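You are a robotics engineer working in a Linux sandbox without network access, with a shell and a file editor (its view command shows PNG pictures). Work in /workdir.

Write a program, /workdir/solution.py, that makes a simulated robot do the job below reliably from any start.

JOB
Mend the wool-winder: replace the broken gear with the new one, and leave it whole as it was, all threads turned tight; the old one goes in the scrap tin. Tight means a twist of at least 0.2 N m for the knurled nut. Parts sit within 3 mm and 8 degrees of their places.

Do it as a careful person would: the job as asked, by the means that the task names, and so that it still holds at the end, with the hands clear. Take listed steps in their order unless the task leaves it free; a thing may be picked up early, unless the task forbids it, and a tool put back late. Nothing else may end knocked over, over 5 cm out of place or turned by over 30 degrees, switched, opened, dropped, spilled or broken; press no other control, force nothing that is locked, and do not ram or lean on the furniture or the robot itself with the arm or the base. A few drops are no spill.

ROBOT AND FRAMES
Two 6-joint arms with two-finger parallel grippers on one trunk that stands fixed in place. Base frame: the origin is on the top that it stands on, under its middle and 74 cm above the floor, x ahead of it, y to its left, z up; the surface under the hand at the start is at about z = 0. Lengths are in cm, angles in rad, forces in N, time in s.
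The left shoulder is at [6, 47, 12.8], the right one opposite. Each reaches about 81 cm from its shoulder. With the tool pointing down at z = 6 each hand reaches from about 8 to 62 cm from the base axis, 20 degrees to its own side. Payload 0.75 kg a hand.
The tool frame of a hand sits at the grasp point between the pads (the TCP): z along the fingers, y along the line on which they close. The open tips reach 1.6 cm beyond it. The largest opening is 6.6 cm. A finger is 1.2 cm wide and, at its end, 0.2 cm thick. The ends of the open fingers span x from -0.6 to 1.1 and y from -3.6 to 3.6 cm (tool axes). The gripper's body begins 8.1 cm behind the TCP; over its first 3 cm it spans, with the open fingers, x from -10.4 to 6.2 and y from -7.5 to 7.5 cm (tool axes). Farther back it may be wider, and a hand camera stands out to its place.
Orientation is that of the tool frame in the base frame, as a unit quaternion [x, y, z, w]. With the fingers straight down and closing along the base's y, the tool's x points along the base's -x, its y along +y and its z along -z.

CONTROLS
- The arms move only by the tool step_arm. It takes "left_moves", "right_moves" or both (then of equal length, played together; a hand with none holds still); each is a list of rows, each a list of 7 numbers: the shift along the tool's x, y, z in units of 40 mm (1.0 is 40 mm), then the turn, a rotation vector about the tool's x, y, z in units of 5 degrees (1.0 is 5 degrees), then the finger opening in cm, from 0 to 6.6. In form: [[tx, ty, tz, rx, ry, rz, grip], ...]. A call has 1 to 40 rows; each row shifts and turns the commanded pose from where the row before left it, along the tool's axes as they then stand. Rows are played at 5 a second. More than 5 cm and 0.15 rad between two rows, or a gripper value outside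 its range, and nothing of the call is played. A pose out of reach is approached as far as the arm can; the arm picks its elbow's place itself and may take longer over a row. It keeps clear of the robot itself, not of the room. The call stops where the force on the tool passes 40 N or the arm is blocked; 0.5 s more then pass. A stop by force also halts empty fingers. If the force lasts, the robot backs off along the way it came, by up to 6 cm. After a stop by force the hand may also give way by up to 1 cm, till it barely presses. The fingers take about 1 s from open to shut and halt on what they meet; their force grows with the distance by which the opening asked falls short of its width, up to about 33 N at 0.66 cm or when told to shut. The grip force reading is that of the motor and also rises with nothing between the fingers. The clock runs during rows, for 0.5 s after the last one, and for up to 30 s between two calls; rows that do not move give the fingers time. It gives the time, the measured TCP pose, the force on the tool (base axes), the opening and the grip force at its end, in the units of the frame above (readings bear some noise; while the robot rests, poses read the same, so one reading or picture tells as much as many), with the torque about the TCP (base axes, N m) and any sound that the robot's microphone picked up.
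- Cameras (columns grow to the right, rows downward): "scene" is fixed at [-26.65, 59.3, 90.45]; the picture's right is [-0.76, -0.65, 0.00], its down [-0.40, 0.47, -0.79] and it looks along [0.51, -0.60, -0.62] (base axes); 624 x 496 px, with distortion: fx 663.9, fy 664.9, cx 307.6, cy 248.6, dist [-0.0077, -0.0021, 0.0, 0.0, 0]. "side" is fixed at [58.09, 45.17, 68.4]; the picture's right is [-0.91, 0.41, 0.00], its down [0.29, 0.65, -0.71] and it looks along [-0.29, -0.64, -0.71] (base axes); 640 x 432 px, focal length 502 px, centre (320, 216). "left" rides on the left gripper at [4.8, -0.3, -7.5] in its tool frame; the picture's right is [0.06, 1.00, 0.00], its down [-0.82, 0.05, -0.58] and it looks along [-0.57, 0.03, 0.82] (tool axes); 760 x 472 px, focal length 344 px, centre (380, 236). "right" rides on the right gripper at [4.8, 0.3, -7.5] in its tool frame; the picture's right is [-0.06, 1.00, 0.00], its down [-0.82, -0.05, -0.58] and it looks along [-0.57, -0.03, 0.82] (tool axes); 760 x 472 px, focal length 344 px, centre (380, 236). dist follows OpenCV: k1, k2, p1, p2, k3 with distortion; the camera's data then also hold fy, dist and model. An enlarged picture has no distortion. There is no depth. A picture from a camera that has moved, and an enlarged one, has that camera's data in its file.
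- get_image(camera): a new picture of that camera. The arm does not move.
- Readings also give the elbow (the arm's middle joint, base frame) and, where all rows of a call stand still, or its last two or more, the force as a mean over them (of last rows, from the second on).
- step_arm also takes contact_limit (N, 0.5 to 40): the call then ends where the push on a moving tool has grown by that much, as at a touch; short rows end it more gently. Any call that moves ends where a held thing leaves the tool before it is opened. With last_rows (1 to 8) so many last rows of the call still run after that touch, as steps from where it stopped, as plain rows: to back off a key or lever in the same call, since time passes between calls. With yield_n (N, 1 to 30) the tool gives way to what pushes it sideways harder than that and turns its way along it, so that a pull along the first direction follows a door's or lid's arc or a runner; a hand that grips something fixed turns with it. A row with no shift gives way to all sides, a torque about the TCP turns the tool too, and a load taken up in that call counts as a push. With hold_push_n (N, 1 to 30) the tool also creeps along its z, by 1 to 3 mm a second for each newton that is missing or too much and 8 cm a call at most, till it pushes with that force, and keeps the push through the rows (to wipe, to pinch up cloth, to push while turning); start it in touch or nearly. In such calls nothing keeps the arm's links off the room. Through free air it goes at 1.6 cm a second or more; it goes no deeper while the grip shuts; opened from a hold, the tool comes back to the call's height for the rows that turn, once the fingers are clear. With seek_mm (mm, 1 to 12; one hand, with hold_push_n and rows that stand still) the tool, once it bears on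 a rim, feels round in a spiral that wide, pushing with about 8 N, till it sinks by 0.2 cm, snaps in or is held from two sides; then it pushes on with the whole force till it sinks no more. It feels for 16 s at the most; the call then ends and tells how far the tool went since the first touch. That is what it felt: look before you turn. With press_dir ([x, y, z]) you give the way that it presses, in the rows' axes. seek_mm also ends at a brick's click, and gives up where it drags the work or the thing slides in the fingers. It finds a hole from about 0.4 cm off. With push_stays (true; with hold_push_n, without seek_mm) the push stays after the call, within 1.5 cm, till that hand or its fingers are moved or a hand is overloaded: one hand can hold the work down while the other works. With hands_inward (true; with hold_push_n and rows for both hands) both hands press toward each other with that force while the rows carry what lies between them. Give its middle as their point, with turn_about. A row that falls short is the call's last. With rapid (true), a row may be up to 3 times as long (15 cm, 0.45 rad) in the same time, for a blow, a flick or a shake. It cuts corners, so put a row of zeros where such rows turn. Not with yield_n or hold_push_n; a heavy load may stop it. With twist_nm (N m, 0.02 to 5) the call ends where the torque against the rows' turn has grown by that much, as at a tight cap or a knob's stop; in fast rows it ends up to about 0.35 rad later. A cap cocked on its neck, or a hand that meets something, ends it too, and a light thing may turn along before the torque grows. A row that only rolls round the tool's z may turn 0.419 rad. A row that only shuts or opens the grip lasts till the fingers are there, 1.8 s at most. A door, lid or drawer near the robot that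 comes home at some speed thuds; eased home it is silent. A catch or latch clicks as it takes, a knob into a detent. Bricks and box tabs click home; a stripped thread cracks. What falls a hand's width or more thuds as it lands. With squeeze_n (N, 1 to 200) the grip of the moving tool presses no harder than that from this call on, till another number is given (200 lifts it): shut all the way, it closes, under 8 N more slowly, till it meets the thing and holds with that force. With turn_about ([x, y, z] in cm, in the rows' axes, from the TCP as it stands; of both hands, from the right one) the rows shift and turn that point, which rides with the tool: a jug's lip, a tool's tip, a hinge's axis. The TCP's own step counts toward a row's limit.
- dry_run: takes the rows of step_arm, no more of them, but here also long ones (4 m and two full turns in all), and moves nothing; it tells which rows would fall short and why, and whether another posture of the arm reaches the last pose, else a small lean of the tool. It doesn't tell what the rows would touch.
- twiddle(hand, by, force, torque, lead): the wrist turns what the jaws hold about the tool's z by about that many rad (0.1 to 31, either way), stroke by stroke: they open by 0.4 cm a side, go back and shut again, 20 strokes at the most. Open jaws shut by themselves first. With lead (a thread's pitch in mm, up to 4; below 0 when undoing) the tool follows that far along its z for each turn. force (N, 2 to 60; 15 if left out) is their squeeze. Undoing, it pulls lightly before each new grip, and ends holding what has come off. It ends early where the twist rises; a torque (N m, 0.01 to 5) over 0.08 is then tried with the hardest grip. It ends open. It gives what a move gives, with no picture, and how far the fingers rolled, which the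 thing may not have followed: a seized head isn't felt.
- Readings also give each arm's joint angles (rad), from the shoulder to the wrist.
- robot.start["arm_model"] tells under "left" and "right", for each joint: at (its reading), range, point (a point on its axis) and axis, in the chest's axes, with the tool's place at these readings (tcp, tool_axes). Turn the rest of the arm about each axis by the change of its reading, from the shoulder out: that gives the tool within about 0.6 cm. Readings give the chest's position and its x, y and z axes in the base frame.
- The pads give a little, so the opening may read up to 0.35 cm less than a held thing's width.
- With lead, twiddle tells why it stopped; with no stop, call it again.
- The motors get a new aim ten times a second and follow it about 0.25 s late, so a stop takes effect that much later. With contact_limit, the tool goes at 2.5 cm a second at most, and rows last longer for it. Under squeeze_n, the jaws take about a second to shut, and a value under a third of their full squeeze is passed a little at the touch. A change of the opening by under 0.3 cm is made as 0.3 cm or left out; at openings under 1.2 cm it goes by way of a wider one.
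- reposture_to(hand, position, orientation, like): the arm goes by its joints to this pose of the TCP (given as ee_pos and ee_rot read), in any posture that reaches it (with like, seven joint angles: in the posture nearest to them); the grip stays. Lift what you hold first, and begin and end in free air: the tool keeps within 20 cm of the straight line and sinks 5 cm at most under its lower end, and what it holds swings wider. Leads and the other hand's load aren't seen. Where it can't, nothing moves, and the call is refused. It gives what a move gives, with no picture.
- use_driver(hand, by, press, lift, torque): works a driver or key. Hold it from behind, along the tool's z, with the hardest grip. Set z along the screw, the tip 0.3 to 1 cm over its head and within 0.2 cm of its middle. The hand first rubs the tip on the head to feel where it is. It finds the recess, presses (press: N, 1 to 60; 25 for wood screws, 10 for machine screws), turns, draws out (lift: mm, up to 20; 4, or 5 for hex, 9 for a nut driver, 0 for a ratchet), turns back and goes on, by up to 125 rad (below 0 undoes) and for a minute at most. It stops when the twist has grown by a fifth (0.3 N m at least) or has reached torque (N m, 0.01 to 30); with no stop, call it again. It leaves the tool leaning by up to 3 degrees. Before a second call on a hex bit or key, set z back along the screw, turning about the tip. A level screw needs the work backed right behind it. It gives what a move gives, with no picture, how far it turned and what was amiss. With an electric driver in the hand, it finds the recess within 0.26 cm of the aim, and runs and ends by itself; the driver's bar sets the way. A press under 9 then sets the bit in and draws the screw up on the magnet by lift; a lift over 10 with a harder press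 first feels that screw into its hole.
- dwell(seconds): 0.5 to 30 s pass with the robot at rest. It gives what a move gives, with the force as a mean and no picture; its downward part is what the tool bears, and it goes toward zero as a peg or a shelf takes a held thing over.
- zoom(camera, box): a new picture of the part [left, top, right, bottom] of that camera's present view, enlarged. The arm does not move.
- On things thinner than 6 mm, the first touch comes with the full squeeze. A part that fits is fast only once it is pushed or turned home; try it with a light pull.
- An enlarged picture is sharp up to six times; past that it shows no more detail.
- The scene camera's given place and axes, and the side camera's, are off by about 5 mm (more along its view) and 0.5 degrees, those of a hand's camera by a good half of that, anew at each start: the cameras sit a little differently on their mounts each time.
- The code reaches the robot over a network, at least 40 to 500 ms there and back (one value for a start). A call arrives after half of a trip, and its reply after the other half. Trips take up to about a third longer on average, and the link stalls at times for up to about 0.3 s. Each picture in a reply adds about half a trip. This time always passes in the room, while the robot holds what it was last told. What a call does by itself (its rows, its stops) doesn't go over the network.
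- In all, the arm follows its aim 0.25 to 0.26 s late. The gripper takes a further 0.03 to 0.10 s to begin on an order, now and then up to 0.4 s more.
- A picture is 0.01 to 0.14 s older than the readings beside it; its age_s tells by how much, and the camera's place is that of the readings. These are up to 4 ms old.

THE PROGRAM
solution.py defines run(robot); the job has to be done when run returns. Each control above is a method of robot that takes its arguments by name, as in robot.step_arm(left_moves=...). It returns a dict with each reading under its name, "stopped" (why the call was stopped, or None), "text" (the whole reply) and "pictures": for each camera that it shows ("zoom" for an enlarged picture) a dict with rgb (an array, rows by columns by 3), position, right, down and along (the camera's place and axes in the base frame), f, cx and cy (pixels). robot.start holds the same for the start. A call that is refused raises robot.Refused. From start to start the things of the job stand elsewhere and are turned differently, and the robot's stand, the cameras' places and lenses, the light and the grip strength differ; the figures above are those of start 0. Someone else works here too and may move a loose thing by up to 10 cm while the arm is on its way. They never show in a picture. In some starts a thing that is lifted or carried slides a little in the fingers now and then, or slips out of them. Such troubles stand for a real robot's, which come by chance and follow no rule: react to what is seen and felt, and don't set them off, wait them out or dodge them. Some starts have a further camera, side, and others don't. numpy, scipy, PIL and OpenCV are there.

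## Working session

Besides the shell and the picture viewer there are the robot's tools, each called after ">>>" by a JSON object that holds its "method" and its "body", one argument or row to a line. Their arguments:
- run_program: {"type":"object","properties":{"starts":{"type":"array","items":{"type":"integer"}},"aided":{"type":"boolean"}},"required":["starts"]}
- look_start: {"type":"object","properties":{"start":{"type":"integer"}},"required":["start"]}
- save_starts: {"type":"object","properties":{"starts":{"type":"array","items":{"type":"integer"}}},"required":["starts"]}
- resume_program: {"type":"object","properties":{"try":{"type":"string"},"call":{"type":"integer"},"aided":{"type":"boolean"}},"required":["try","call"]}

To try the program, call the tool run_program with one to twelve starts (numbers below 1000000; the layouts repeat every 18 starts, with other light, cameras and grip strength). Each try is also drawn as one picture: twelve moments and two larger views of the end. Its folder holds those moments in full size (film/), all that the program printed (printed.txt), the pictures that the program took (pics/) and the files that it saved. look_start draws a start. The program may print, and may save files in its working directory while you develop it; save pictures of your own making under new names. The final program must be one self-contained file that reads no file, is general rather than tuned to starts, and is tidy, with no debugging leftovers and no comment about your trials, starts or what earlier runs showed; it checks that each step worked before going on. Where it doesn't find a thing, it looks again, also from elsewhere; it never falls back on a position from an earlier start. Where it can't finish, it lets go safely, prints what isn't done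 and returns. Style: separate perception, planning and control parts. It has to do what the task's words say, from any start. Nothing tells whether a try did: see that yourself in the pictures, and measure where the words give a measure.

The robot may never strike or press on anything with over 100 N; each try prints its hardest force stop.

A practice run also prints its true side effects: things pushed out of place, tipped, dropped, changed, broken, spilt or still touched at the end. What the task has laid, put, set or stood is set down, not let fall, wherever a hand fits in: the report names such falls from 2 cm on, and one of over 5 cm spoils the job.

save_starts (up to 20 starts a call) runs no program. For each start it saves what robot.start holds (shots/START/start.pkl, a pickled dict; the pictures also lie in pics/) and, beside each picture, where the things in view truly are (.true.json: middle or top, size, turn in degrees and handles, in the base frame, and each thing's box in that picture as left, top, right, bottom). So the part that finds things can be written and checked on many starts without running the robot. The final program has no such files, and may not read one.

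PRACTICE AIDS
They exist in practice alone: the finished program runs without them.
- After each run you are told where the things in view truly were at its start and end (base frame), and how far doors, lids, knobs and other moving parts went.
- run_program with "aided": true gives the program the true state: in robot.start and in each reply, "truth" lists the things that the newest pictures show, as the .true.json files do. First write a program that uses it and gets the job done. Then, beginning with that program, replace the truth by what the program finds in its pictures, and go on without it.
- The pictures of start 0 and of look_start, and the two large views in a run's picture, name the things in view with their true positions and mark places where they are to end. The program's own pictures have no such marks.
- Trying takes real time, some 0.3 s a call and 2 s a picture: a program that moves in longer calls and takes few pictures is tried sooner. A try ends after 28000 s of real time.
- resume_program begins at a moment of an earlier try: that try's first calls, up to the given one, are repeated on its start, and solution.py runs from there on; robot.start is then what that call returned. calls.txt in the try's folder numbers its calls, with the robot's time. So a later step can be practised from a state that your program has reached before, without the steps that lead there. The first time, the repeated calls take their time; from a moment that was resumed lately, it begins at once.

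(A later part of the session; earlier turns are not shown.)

```bash
cd /workdir && ls -la . src dev runs && cat build.sh
```

```text
.:
total 92
drwxr-xr-x 10 agent agent  4096 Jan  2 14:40 .
drwxr-xr-x 22 root  root   4096 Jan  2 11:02 ..
drwxr-xr-x  2 agent agent  4096 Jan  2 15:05 __pycache__
-rwxr-xr-x  1 agent agent   173 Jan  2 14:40 build.sh
-rw-r--r--  1 agent agent  1716 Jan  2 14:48 dbg.py
drwxr-xr-x  2 agent agent  4096 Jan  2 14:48 dev
-rw-r--r--  1 agent agent   588 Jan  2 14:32 mont.py
drwxr-xr-x  2 agent agent  4096 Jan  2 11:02 pics
drwxr-xr-x 14 agent agent  4096 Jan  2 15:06 runs
drwxr-xr-x 20 agent agent  4096 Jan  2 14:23 shots
-rw-r--r--  1 agent agent 35001 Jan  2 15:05 solution.py
drwxr-xr-x  2 agent agent  4096 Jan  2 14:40 src
drwxr-xr-x  3 agent agent  4096 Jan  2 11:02 start0
drwxr-xr-x  2 agent agent  4096 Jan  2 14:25 v

dev:
total 28
drwxr-xr-x  2 agent agent 4096 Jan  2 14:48 .
drwxr-xr-x 10 agent agent 4096 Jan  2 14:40 ..
-rw-r--r--  1 agent agent 1390 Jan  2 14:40 e1.py
-rw-r--r--  1 agent agent 3009 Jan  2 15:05 e2.py
-rw-r--r--  1 agent agent  642 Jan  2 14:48 e3.py
-rw-r--r--  1 agent agent 2633 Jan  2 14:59 ex.py
-rw-r--r--  1 agent agent 2960 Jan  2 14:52 hooks.py

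runs:
total 56
drwxr-xr-x 14 agent agent 4096 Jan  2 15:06 .
drwxr-xr-x 10 agent agent 4096 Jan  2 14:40 ..
drwxr-xr-x  4 agent agent 4096 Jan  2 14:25 002_start1
drwxr-xr-x  4 agent agent 4096 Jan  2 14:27 003_start1
drwxr-xr-x  4 agent agent 4096 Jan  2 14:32 004_start0
drwxr-xr-x  4 agent agent 4096 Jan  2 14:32 004_start4
drwxr-xr-x  4 agent agent 4096 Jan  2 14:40 005_start12
drwxr-xr-x  4 agent agent 4096 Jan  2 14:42 006_start12
drwxr-xr-x  4 agent agent 4096 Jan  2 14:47 007_start4
drwxr-xr-x  4 agent agent 4096 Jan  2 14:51 008_start4
drwxr-xr-x  4 agent agent 4096 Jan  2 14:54 009_start4
drwxr-xr-x  4 agent agent 4096 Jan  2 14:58 010_start4
drwxr-xr-x  4 agent agent 4096 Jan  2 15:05 011_start4
drwxr-xr-x  4 agent agent 4096 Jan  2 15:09 012_start4

src:
total 44
drwxr-xr-x  2 agent agent 4096 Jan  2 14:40 .
drwxr-xr-x 10 agent agent 4096 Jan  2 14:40 ..
-rw-r--r--  1 agent agent 6482 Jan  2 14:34 a_geom.py
-rw-r--r--  1 agent agent 1576 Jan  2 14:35 b_model.py
-rw-r--r--  1 agent agent 9647 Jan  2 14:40 c_view.py
-rw-r--r--  1 agent agent 4043 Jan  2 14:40 d_fingers.py
-rw-r--r--  1 agent agent 7284 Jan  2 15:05 h_arm.py
#!/bin/bash
cd /workdir
if [ -n "$1" ]; then cat src/[a-x]_*.py dev/hooks.py "$1" > solution.py; else cat src/[a-z]_*.py > solution.py; fi
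python3 -m py_compile solution.py
```

```bash
cd /workdir && cat src/a_geom.py src/b_model.py src/c_view.py
```

```text
import numpy as np
import cv2
from scipy.spatial.transform import Rotation

# ======================================================================================
# Geometry: rigid frames and simple convex solids (lengths in cm, angles in rad)
# ======================================================================================

UP = np.array([0.0, 0.0, 1.0])


def unit(v):
    v = np.asarray(v, float)
    return v / np.maximum(np.linalg.norm(v, axis=-1, keepdims=True), 1e-12)


def rot(vector):
    return Rotation.from_rotvec(vector).as_matrix()


def rot_z(angle):
    return rot([0.0, 0.0, angle])


def rotvec(matrix):
    return Rotation.from_matrix(matrix).as_rotvec()


def wrap(angle, period=2 * np.pi):
    return (angle + period / 2) % period - period / 2


class Pose:
    """A rigid frame: x_outer = R @ x_inner + p."""

    def __init__(self, p=(0.0, 0.0, 0.0), R=None):
        self.p = np.array(p, float)
        self.R = np.eye(3) if R is None else np.array(R, float)

    def __matmul__(self, other):
        return Pose(self.R @ other.p + self.p, self.R @ other.R)

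    def __call__(self, points):
        return np.asarray(points, float) @ self.R.T + self.p

    def inv(self):
        return Pose(-self.R.T @ self.p, self.R.T)

    def shifted(self, shift):
        return Pose(self.p + shift, self.R)

    def turned(self, vector, pivot):
        turn = rot(vector)
        return Pose(pivot + turn @ (self.p - pivot), turn @ self.R)

    @property
    def yaw(self):
        return np.arctan2(self.R[1, 0] - self.R[0, 1], self.R[0, 0] + self.R[1, 1])

    @property
    def lean(self):
        return np.arccos(np.clip(self.R[2, 2], -1, 1))


def flat(x, y, z, yaw=0.0):
    return Pose([x, y, z], rot_z(yaw))


def rim_outline(eye, core, tangent, face_a, face_b, radius):
    """Where an edge between two faces, rounded by radius, forms the outline seen from eye."""
    sight = core - eye
    keep = np.sum(face_a * sight, 1) * np.sum(face_b * sight, 1) < 0
    out = unit(np.cross(tangent, sight))
    out *= np.sign(np.sum(out * (face_a + face_b), 1))[:, None]
    return (core + radius * out)[keep], out[keep]


class Round:
    """An upright cylinder or cone; a colour of None means that its outline is not used."""

    def __init__(self, colour, z0, z1, r0, r1=None, at=(0.0, 0.0), bevel=0.0, edges=True):
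        self.colour, self.z0, self.z1, self.bevel, self.edges = colour, z0, z1, bevel, edges
        self.r0, self.r1 = r0, r0 if r1 is None else r1
        self.at = np.array([at[0], at[1], 0.0])
        self.slope = (self.r1 - self.r0) / (z1 - z0)

    def outline(self, eye, spacing):
        count = int(np.clip(2 * np.pi * max(self.r0, self.r1) / spacing, 24, 120))
        angle = np.arange(count) * 2 * np.pi / count
        radial = np.c_[np.cos(angle), np.sin(angle), 0 * angle]
        tangent, side = np.cross(UP, radial), unit(radial - self.slope * UP)
        found = []
        for z, r, way in ((self.z0, self.r0, -1), (self.z1, self.r1, 1)):
            core = self.at + (r - self.bevel) * radial + (z - way * self.bevel) * UP
            found.append(rim_outline(eye, core, tangent, side, 0 * side + way * UP, self.bevel))
        offset = eye - self.at
        ratio = (self.r0 + self.slope * (eye[2] - self.z0)) / max(np.hypot(*offset[:2]), 1e-6)
        heights = np.arange(self.z0 + spacing / 2 + self.bevel, self.z1 - self.bevel, spacing)
        if abs(ratio) < 1 and len(heights):
            for way in (-1, 1):
                a = np.arctan2(offset[1], offset[0]) + way * np.arccos(ratio)
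                radial = np.array([np.cos(a), np.sin(a), 0.0])
                radii = self.r0 + self.slope * (heights - self.z0)
                points = self.at + np.outer(radii, radial) + np.outer(heights, UP)
                found.append((points, 0 * points + unit(radial - self.slope * UP)))
        return [np.vstack(part) for part in zip(*found)]

    def hit(self, eye, rays):
        """Distance along each ray to this solid, or infinity."""
        o = eye - self.at
        r_eye, r_ray = self.r0 + self.slope * (o[2] - self.z0), self.slope * rays[:, 2]
        a = rays[:, 0] ** 2 + rays[:, 1] ** 2 - r_ray ** 2
        b = rays[:, :2] @ o[:2] - r_eye * r_ray
        root = b * b - a * (o[:2] @ o[:2] - r_eye ** 2)
        with np.errstate(all="ignore"):
            t = (-b - np.sqrt(root)) / a
            z = o[2] + t * rays[:, 2]
            best = np.where((z >= self.z0) & (z <= self.z1) & (t > 0), t, np.inf)
            for z, r in ((self.z0, self.r0), (self.z1, self.r1)):
                t = (z - o[2]) / rays[:, 2]
                inside = np.hypot(o[0] + t * rays[:, 0], o[1] + t * rays[:, 1]) <= r
                best = np.where(inside & (t > 0), np.minimum(best, t), best)
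        return best


class Spot(Round):
    """A level disc on top of another solid, such as the mouth of a hole."""

    def __init__(self, colour, z, r, at=(0.0, 0.0), edges=True):
        super().__init__(colour, z, z + 0.004, r, at=at, edges=edges)


class Block:
    """A box along the axes of its body."""

    def __init__(self, colour, low, high, bevel=0.0, edges=True):
        self.colour, self.bevel, self.edges = colour, bevel, edges
        self.low, self.high = np.array(low, float), np.array(high, float)

    def outline(self, eye, spacing):
        axes, ends = np.eye(3), (self.low + self.bevel, self.high - self.bevel)
        found = []
        for along in range(3):
            i, j = (along + 1) % 3, (along + 2) % 3
            steps = np.arange(ends[0][along] + spacing / 2, ends[1][along], spacing)
            for end_i in (0, 1):
                for end_j in (0, 1):
                    core = np.outer(steps, axes[along]) + ends[end_i][i] * axes[i] + ends[end_j][j] * axes[j]
                    found.append(rim_outline(eye, core, 0 * core + axes[along], 0 * core + (2 * end_i - 1) * axes[i],
                                             0 * core + (2 * end_j - 1) * axes[j], self.bevel))
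        return [np.vstack(part) for part in zip(*found)]

    def hit(self, eye, rays):
        with np.errstate(all="ignore"):
            a, b = (self.low - eye) / rays, (self.high - eye) / rays
        enter, leave = np.minimum(a, b).max(1), np.maximum(a, b).min(1)
        return np.where((enter <= leave) & (enter > 0), enter, np.inf)


class Body:
    """Solids that move together."""

    def __init__(self, solids, pose=None):
        self.solids, self.pose = list(solids), pose or Pose()


# ======================================================================================
# The winder's parts. Each is drawn where it sits in the assembled winder: x along the
# base towards the yarn guide, z up from the table top.
# ======================================================================================

BOARD_Z = 0.9
NUT_X, LARGE_X, IDLER_X, SMALL_X, GUIDE_X = (-12.0, 8.1), -7.1, -1.1, 3.15, 12.3


def on_axis(x, solids):
    for solid in solids:
        solid.at[0] += x
    return solids


BASE = [Block("green", (-14.5, -5.2, 1.0), (14.5, 5.2, 2.5), bevel=0.3)]
BRIDGE = [Block("cream", (-13.5, -1.6, 4.2), (13.7, 1.6, 5.0)), Spot("hole", 5.0, 0.45, (IDLER_X, 0))]
GEARS = [Round(None, 2.7, 3.9, 3.95, at=(LARGE_X, 0)), Round(None, 2.7, 3.9, 2.15, at=(SMALL_X, 0)),
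         Round(None, 2.7, 3.9, 2.75, at=(IDLER_X, 0)),
         Round(None, 3.9, 6.7, 1.0, at=(LARGE_X, 0)), Round(None, 3.9, 6.7, 1.0, at=(SMALL_X, 0))]
NUT = [Round("brass", 5.0, 6.3, 1.28), Spot("hole", 6.3, 0.3)]
NUTS = [Round("brass", 5.0, 6.3, 1.28, at=(x, 0)) for x in NUT_X]
CONE = on_axis(SMALL_X, [Round("orange", 7.7, 14.7, 2.1, 1.5), Spot("hole", 14.7, 1.1)])
TURNTABLE = on_axis(SMALL_X, [Round("cream", 6.7, 7.7, 2.9)])
CRANK = on_axis(LARGE_X, [Round("red", 6.7, 8.7, 1.3, bevel=0.2)]) + [Block("red", (-11.5, -0.6, 7.7), (-7.1, 0.6, 8.3)), Round("wood", 8.3, 10.3, 0.9, at=(-11.5, 0), bevel=0.4)]
GUIDE = on_axis(GUIDE_X, [Round("blue", 10.0, 11.6, 0.9, bevel=0.2), Round("blue", 9.0, 10.0, 0.8, edges=False), Round(None, 5.0, 9.0, 0.4), Round(None, 5.0, 5.3, 0.75)])


# ======================================================================================
# Perception: pictures, and fitting solids to their outlines
# ======================================================================================

# Colours as (log brightness, log red/green, log blue/green) against the grey board,
# each with its spread.
COLOURS = {
    "board": ((0.0, 0.0, 0.0), (0.5, 0.10, 0.12)),
    "green": ((-0.25, -0.40, -0.17), (0.55, 0.16, 0.14)),
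    "cream": ((0.40, 0.0, -0.03), (0.35, 0.08, 0.13)),
    "white": ((0.60, -0.02, 0.08), (0.30, 0.08, 0.10)),
    "orange": ((-0.15, 0.62, -0.80), (0.50, 0.20, 0.35)),
    "red": ((-0.25, 1.15, 0.10), (0.50, 0.35, 0.25)),
    "blue": ((0.0, -0.52, 0.33), (0.50, 0.22, 0.16)),
    "brass": ((-0.10, 0.20, -0.85), (0.55, 0.14, 0.32)),
    "wood": ((0.25, 0.16, -0.28), (0.45, 0.10, 0.20)),
    "steel": ((0.25, -0.02, 0.08), (0.55, 0.10, 0.15)),
    "slate": ((-0.45, -0.03, 0.12), (0.55, 0.10, 0.14)),
    "hole": ((-0.9, 0.0, 0.0), (0.70, 0.50, 0.60)),
    "black": ((-1.3, 0.0, 0.03), (0.60, 0.20, 0.20)),
    "any": ((0.3, 0.0, 0.0), (0.70, 3.00, 3.00)),
}
COLOUR_INDEX = {name: i for i, name in enumerate(COLOURS)}
COLOUR_MEAN = np.array([c[0] for c in COLOURS.values()])
COLOUR_SPREAD = np.array([c[1] for c in COLOURS.values()])
UNKNOWN = -1


def tone(rgb):
    rgb = rgb + 4.0
    return np.log(np.stack([rgb.mean(-1), rgb[..., 0] / rgb[..., 1], rgb[..., 2] / rgb[..., 1]], -1))


def board_tone(rgb):
    """The tone of the commonest dull grey in a picture."""
    tones = tone(cv2.resize(rgb, None, fx=0.2, fy=0.2, interpolation=cv2.INTER_AREA)).reshape(-1, 3)
    tones = tones[(tones[:, 0] > 4.1) & (np.abs(tones[:, 1] - 0.04) < 0.14) & (np.abs(tones[:, 2] + 0.13) < 0.2)]
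    if len(tones) < 50:
        return np.array([4.8, 0.04, -0.13])
    centre = np.array([np.percentile(tones[:, 0], 35), *np.median(tones[:, 1:], 0)])
    for _ in range(4):
        weight = np.exp(-0.5 * np.sum(((tones - centre) / (0.15, 0.04, 0.05)) ** 2, 1)) + 1e-9
        centre = weight @ tones / weight.sum()
    return centre


class View:
    """One picture with its pinhole camera. The camera's axes are right, down and along."""

    def __init__(self, picture, grey=None):
        self.rgb = np.asarray(picture["rgb"], np.float32)
        self.height, self.width = self.rgb.shape[:2]
        self.f = np.array([picture["f"], picture.get("fy", picture["f"])])
        self.centre = np.array([picture["cx"], picture["cy"]]) - 0.5
        u, _, vt = np.linalg.svd(np.c_[picture["right"], picture["down"], picture["along"]])
        self.given = Pose(picture["position"], u @ vt)
        self.grey = board_tone(self.rgb) if grey is None else grey
        self.hidden = np.zeros((self.height, self.width), bool)

    def pixels(self, points):
        return points[..., :2] / np.maximum(points[..., 2:], 1e-3) * self.f + self.centre

    def rays(self, pixels):
        pixels = np.asarray(pixels, float)
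        return unit(np.concatenate([(pixels - self.centre) / self.f, np.ones_like(pixels[..., :1])], -1))

    def on_level(self, camera, pixels, z):
        rays = self.rays(pixels) @ camera.R.T
        return camera.p + rays * ((z - camera.p[2]) / np.minimum(rays[..., 2:], -1e-3))

    def sample(self, pixels, image=None):
        pixels = np.asarray(pixels, np.float32)
        return cv2.remap(self.rgb if image is None else image, pixels[..., 0], pixels[..., 1],
                         cv2.INTER_LINEAR, borderMode=cv2.BORDER_REPLICATE)

    def sees(self, pixels, margin=3):
        u, v = np.round(pixels[..., 0]), np.round(pixels[..., 1])
        inside = (u >= margin) & (u < self.width - margin) & (v >= margin) & (v < self.height - margin)
        return inside & ~self.hidden[np.clip(v, 0, self.height - 1).astype(int), np.clip(u, 0, self.width - 1).astype(int)]

    def misfit(self, rgb, colour):
        """Squared distance, in spreads, between pixel values and colours of the table above."""
        return np.sum(((tone(rgb) - self.grey - COLOUR_MEAN[colour]) / COLOUR_SPREAD[colour]) ** 2, -1)


def cast(bodies, rays, skip=None):
    """Distance and colour of the first solid along each ray; bodies are placed in the camera's frame."""
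    depth, colour = np.full(len(rays), np.inf), np.full(len(rays), COLOUR_INDEX["board"])
    for body in bodies:
        eye, local = body.pose.inv().p, rays @ body.pose.R
        for solid in body.solids:
            t = solid.hit(eye, local)
            if skip is not None:
                t[skip == id(solid)] = np.inf
            colour[t < depth] = COLOUR_INDEX.get(solid.colour, UNKNOWN)
            depth = np.minimum(depth, t)
    return depth, colour


def visible_outline(view, body, others, spacing):
    """Outline points of a body (in its own frame), their normals in the picture and the colours on both sides."""
    eye = body.pose.inv().p
    drawn = [s for s in body.solids if s.edges and s.colour]
    parts = [s.outline(eye, spacing) for s in drawn]
    points, out = np.vstack([p[0] for p in parts]), np.vstack([p[1] for p in parts])
    owner = np.concatenate([np.full(len(p[0]), id(s)) for p, s in zip(parts, drawn)])
    inner = np.concatenate([np.full(len(p[0]), COLOUR_INDEX[s.colour]) for p, s in zip(parts, drawn)])
    seen = body.pose(points)
    pixels = view.pixels(seen)
    plane = np.cross(np.cross(seen, out @ body.pose.R.T), seen)
    normal = unit(plane[:, :2] / view.f)
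    keep = (seen[:, 2] > 1) & view.sees(pixels)
    points, seen, pixels, normal, owner, inner = (a[keep] for a in (points, seen, pixels, normal, owner, inner))
    rays = view.rays(np.vstack([pixels - 1.0 * normal, pixels + 2.5 * normal]))
    depth, colour = cast([body] + others, rays, np.tile(owner, 2))
    outer, reach = colour[len(points):], np.linalg.norm(seen, axis=1)
    keep = (depth[:len(points)] > reach - 0.15) & (depth[len(points):] > reach - 0.4)
    keep &= (outer != inner) & (outer != UNKNOWN)
    return points[keep], normal[keep], inner[keep], outer[keep]


def find_edges(view, pixels, normal, inner, outer, reach):
    """For each outline point, the offset along its normal of the likeliest edge, and a weight."""
    step = 0.5 if reach <= 8 else 1.0
    side, span = int(2.5 / step), int(1 / step)
    offsets = np.arange(-int(reach / step) - side - 1, int(reach / step) + side + 2) * step
    line = pixels[:, None] + offsets[None, :, None] * normal[:, None]
    across = normal[:, None, ::-1] * (1, -1)
    profile = sum(view.sample(line + k * across) for k in (-1.2, 0, 1.2)) / 3
    index = np.arange(side, len(offsets) - side)
    change = (profile[:, index + span] - profile[:, index - span]) / np.exp(view.grey[0])
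    shade = change.mean(-1, keepdims=True)
    strength = np.sqrt(shade[..., 0] ** 2 + 3 * np.sum((change - shade) ** 2, -1))
    misfit = view.misfit(profile[:, index - side], inner[:, None])
    misfit = misfit + 0.5 * np.minimum(view.misfit(profile[:, index + side], outer[:, None]), 9)
    score = strength / (strength + 0.25) * np.exp(-misfit / 6 - 0.5 * (offsets[index] / reach) ** 2)
    score = (score * view.sees(line[:, index], 2))[:, 1:-1]
    score *= (strength[:, 1:-1] >= strength[:, :-2]) & (strength[:, 1:-1] > strength[:, 2:]) & (strength[:, 1:-1] > 0.06)
    best, rows = score.argmax(1), np.arange(len(pixels))
    a, b, c = (strength[rows, best + k] for k in range(3))
    offset = offsets[index[best + 1]] + step * np.clip(0.5 * (a - c) / np.minimum(a - 2 * b + c, -1e-9), -1, 1)
    return offset, np.clip(score[rows, best] / 0.3, 0, 1) * (score[rows, best] > 0.05)


class Fit:
    """A body's pose in the camera's frame, with the share and the number of its outline points that agree."""

    def __init__(self, pose, share=0.0, count=0, covariance=None):
        self.pose, self.share, self.count, self.covariance = pose, share, count, covariance


def fit_outline(view, body, others, slack, pivot, reaches=(12, 7, 4, 2.5, 2), spacing=0.25, behind=None):
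    """Move a body from its expected pose until its outline lies on the picture's edges.

    slack gives how far it is likely to be shifted along and turned about (through pivot) its own axes.
    """
    pivot, state = np.asarray(pivot, float), np.zeros(6)
    prior = np.diag(1 / np.square(slack))

    def placed():
        return body.pose @ Pose().turned(state[3:], pivot).shifted(state[:3])

    result = Fit(body.pose)
    for reach in reaches:
        points, normal, inner, outer = visible_outline(view, Body(body.solids, placed()), others, spacing)
        if len(points) < 8:
            return Fit(body.pose)
        if behind:
            outer[:] = COLOUR_INDEX[behind]
        pixels = view.pixels(placed()(points))
        offset, weight = find_edges(view, pixels, normal, inner, outer, reach)
        target = np.sum(pixels * normal, 1) + offset
        for scale in (reach, reach / 2, reach / 3, max(reach / 5, 0.7)):
            seen = placed()(points)
            error = target - np.sum(view.pixels(seen) * normal, 1)
            pull = normal * view.f / seen[:, 2:]
            pull = np.c_[pull, -np.sum(pull * seen[:, :2], 1) / seen[:, 2]] @ body.pose.R
            jacobian = np.c_[pull, np.cross((points - pivot) @ rot(state[3:]).T, pull)]
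            w = 0.25 * weight / (1 + (error / scale) ** 2) ** 2 / max(scale, 1.0) ** 2
            information = jacobian.T @ (jacobian * w[:, None]) + prior
            state += np.linalg.solve(information, jacobian.T @ (w * error) - prior @ state)
        agree = (weight > 0) & (np.abs(error) < 1.5)
        result = Fit(placed(), agree.mean(), int(agree.sum()), np.linalg.inv(information))
    return result
```

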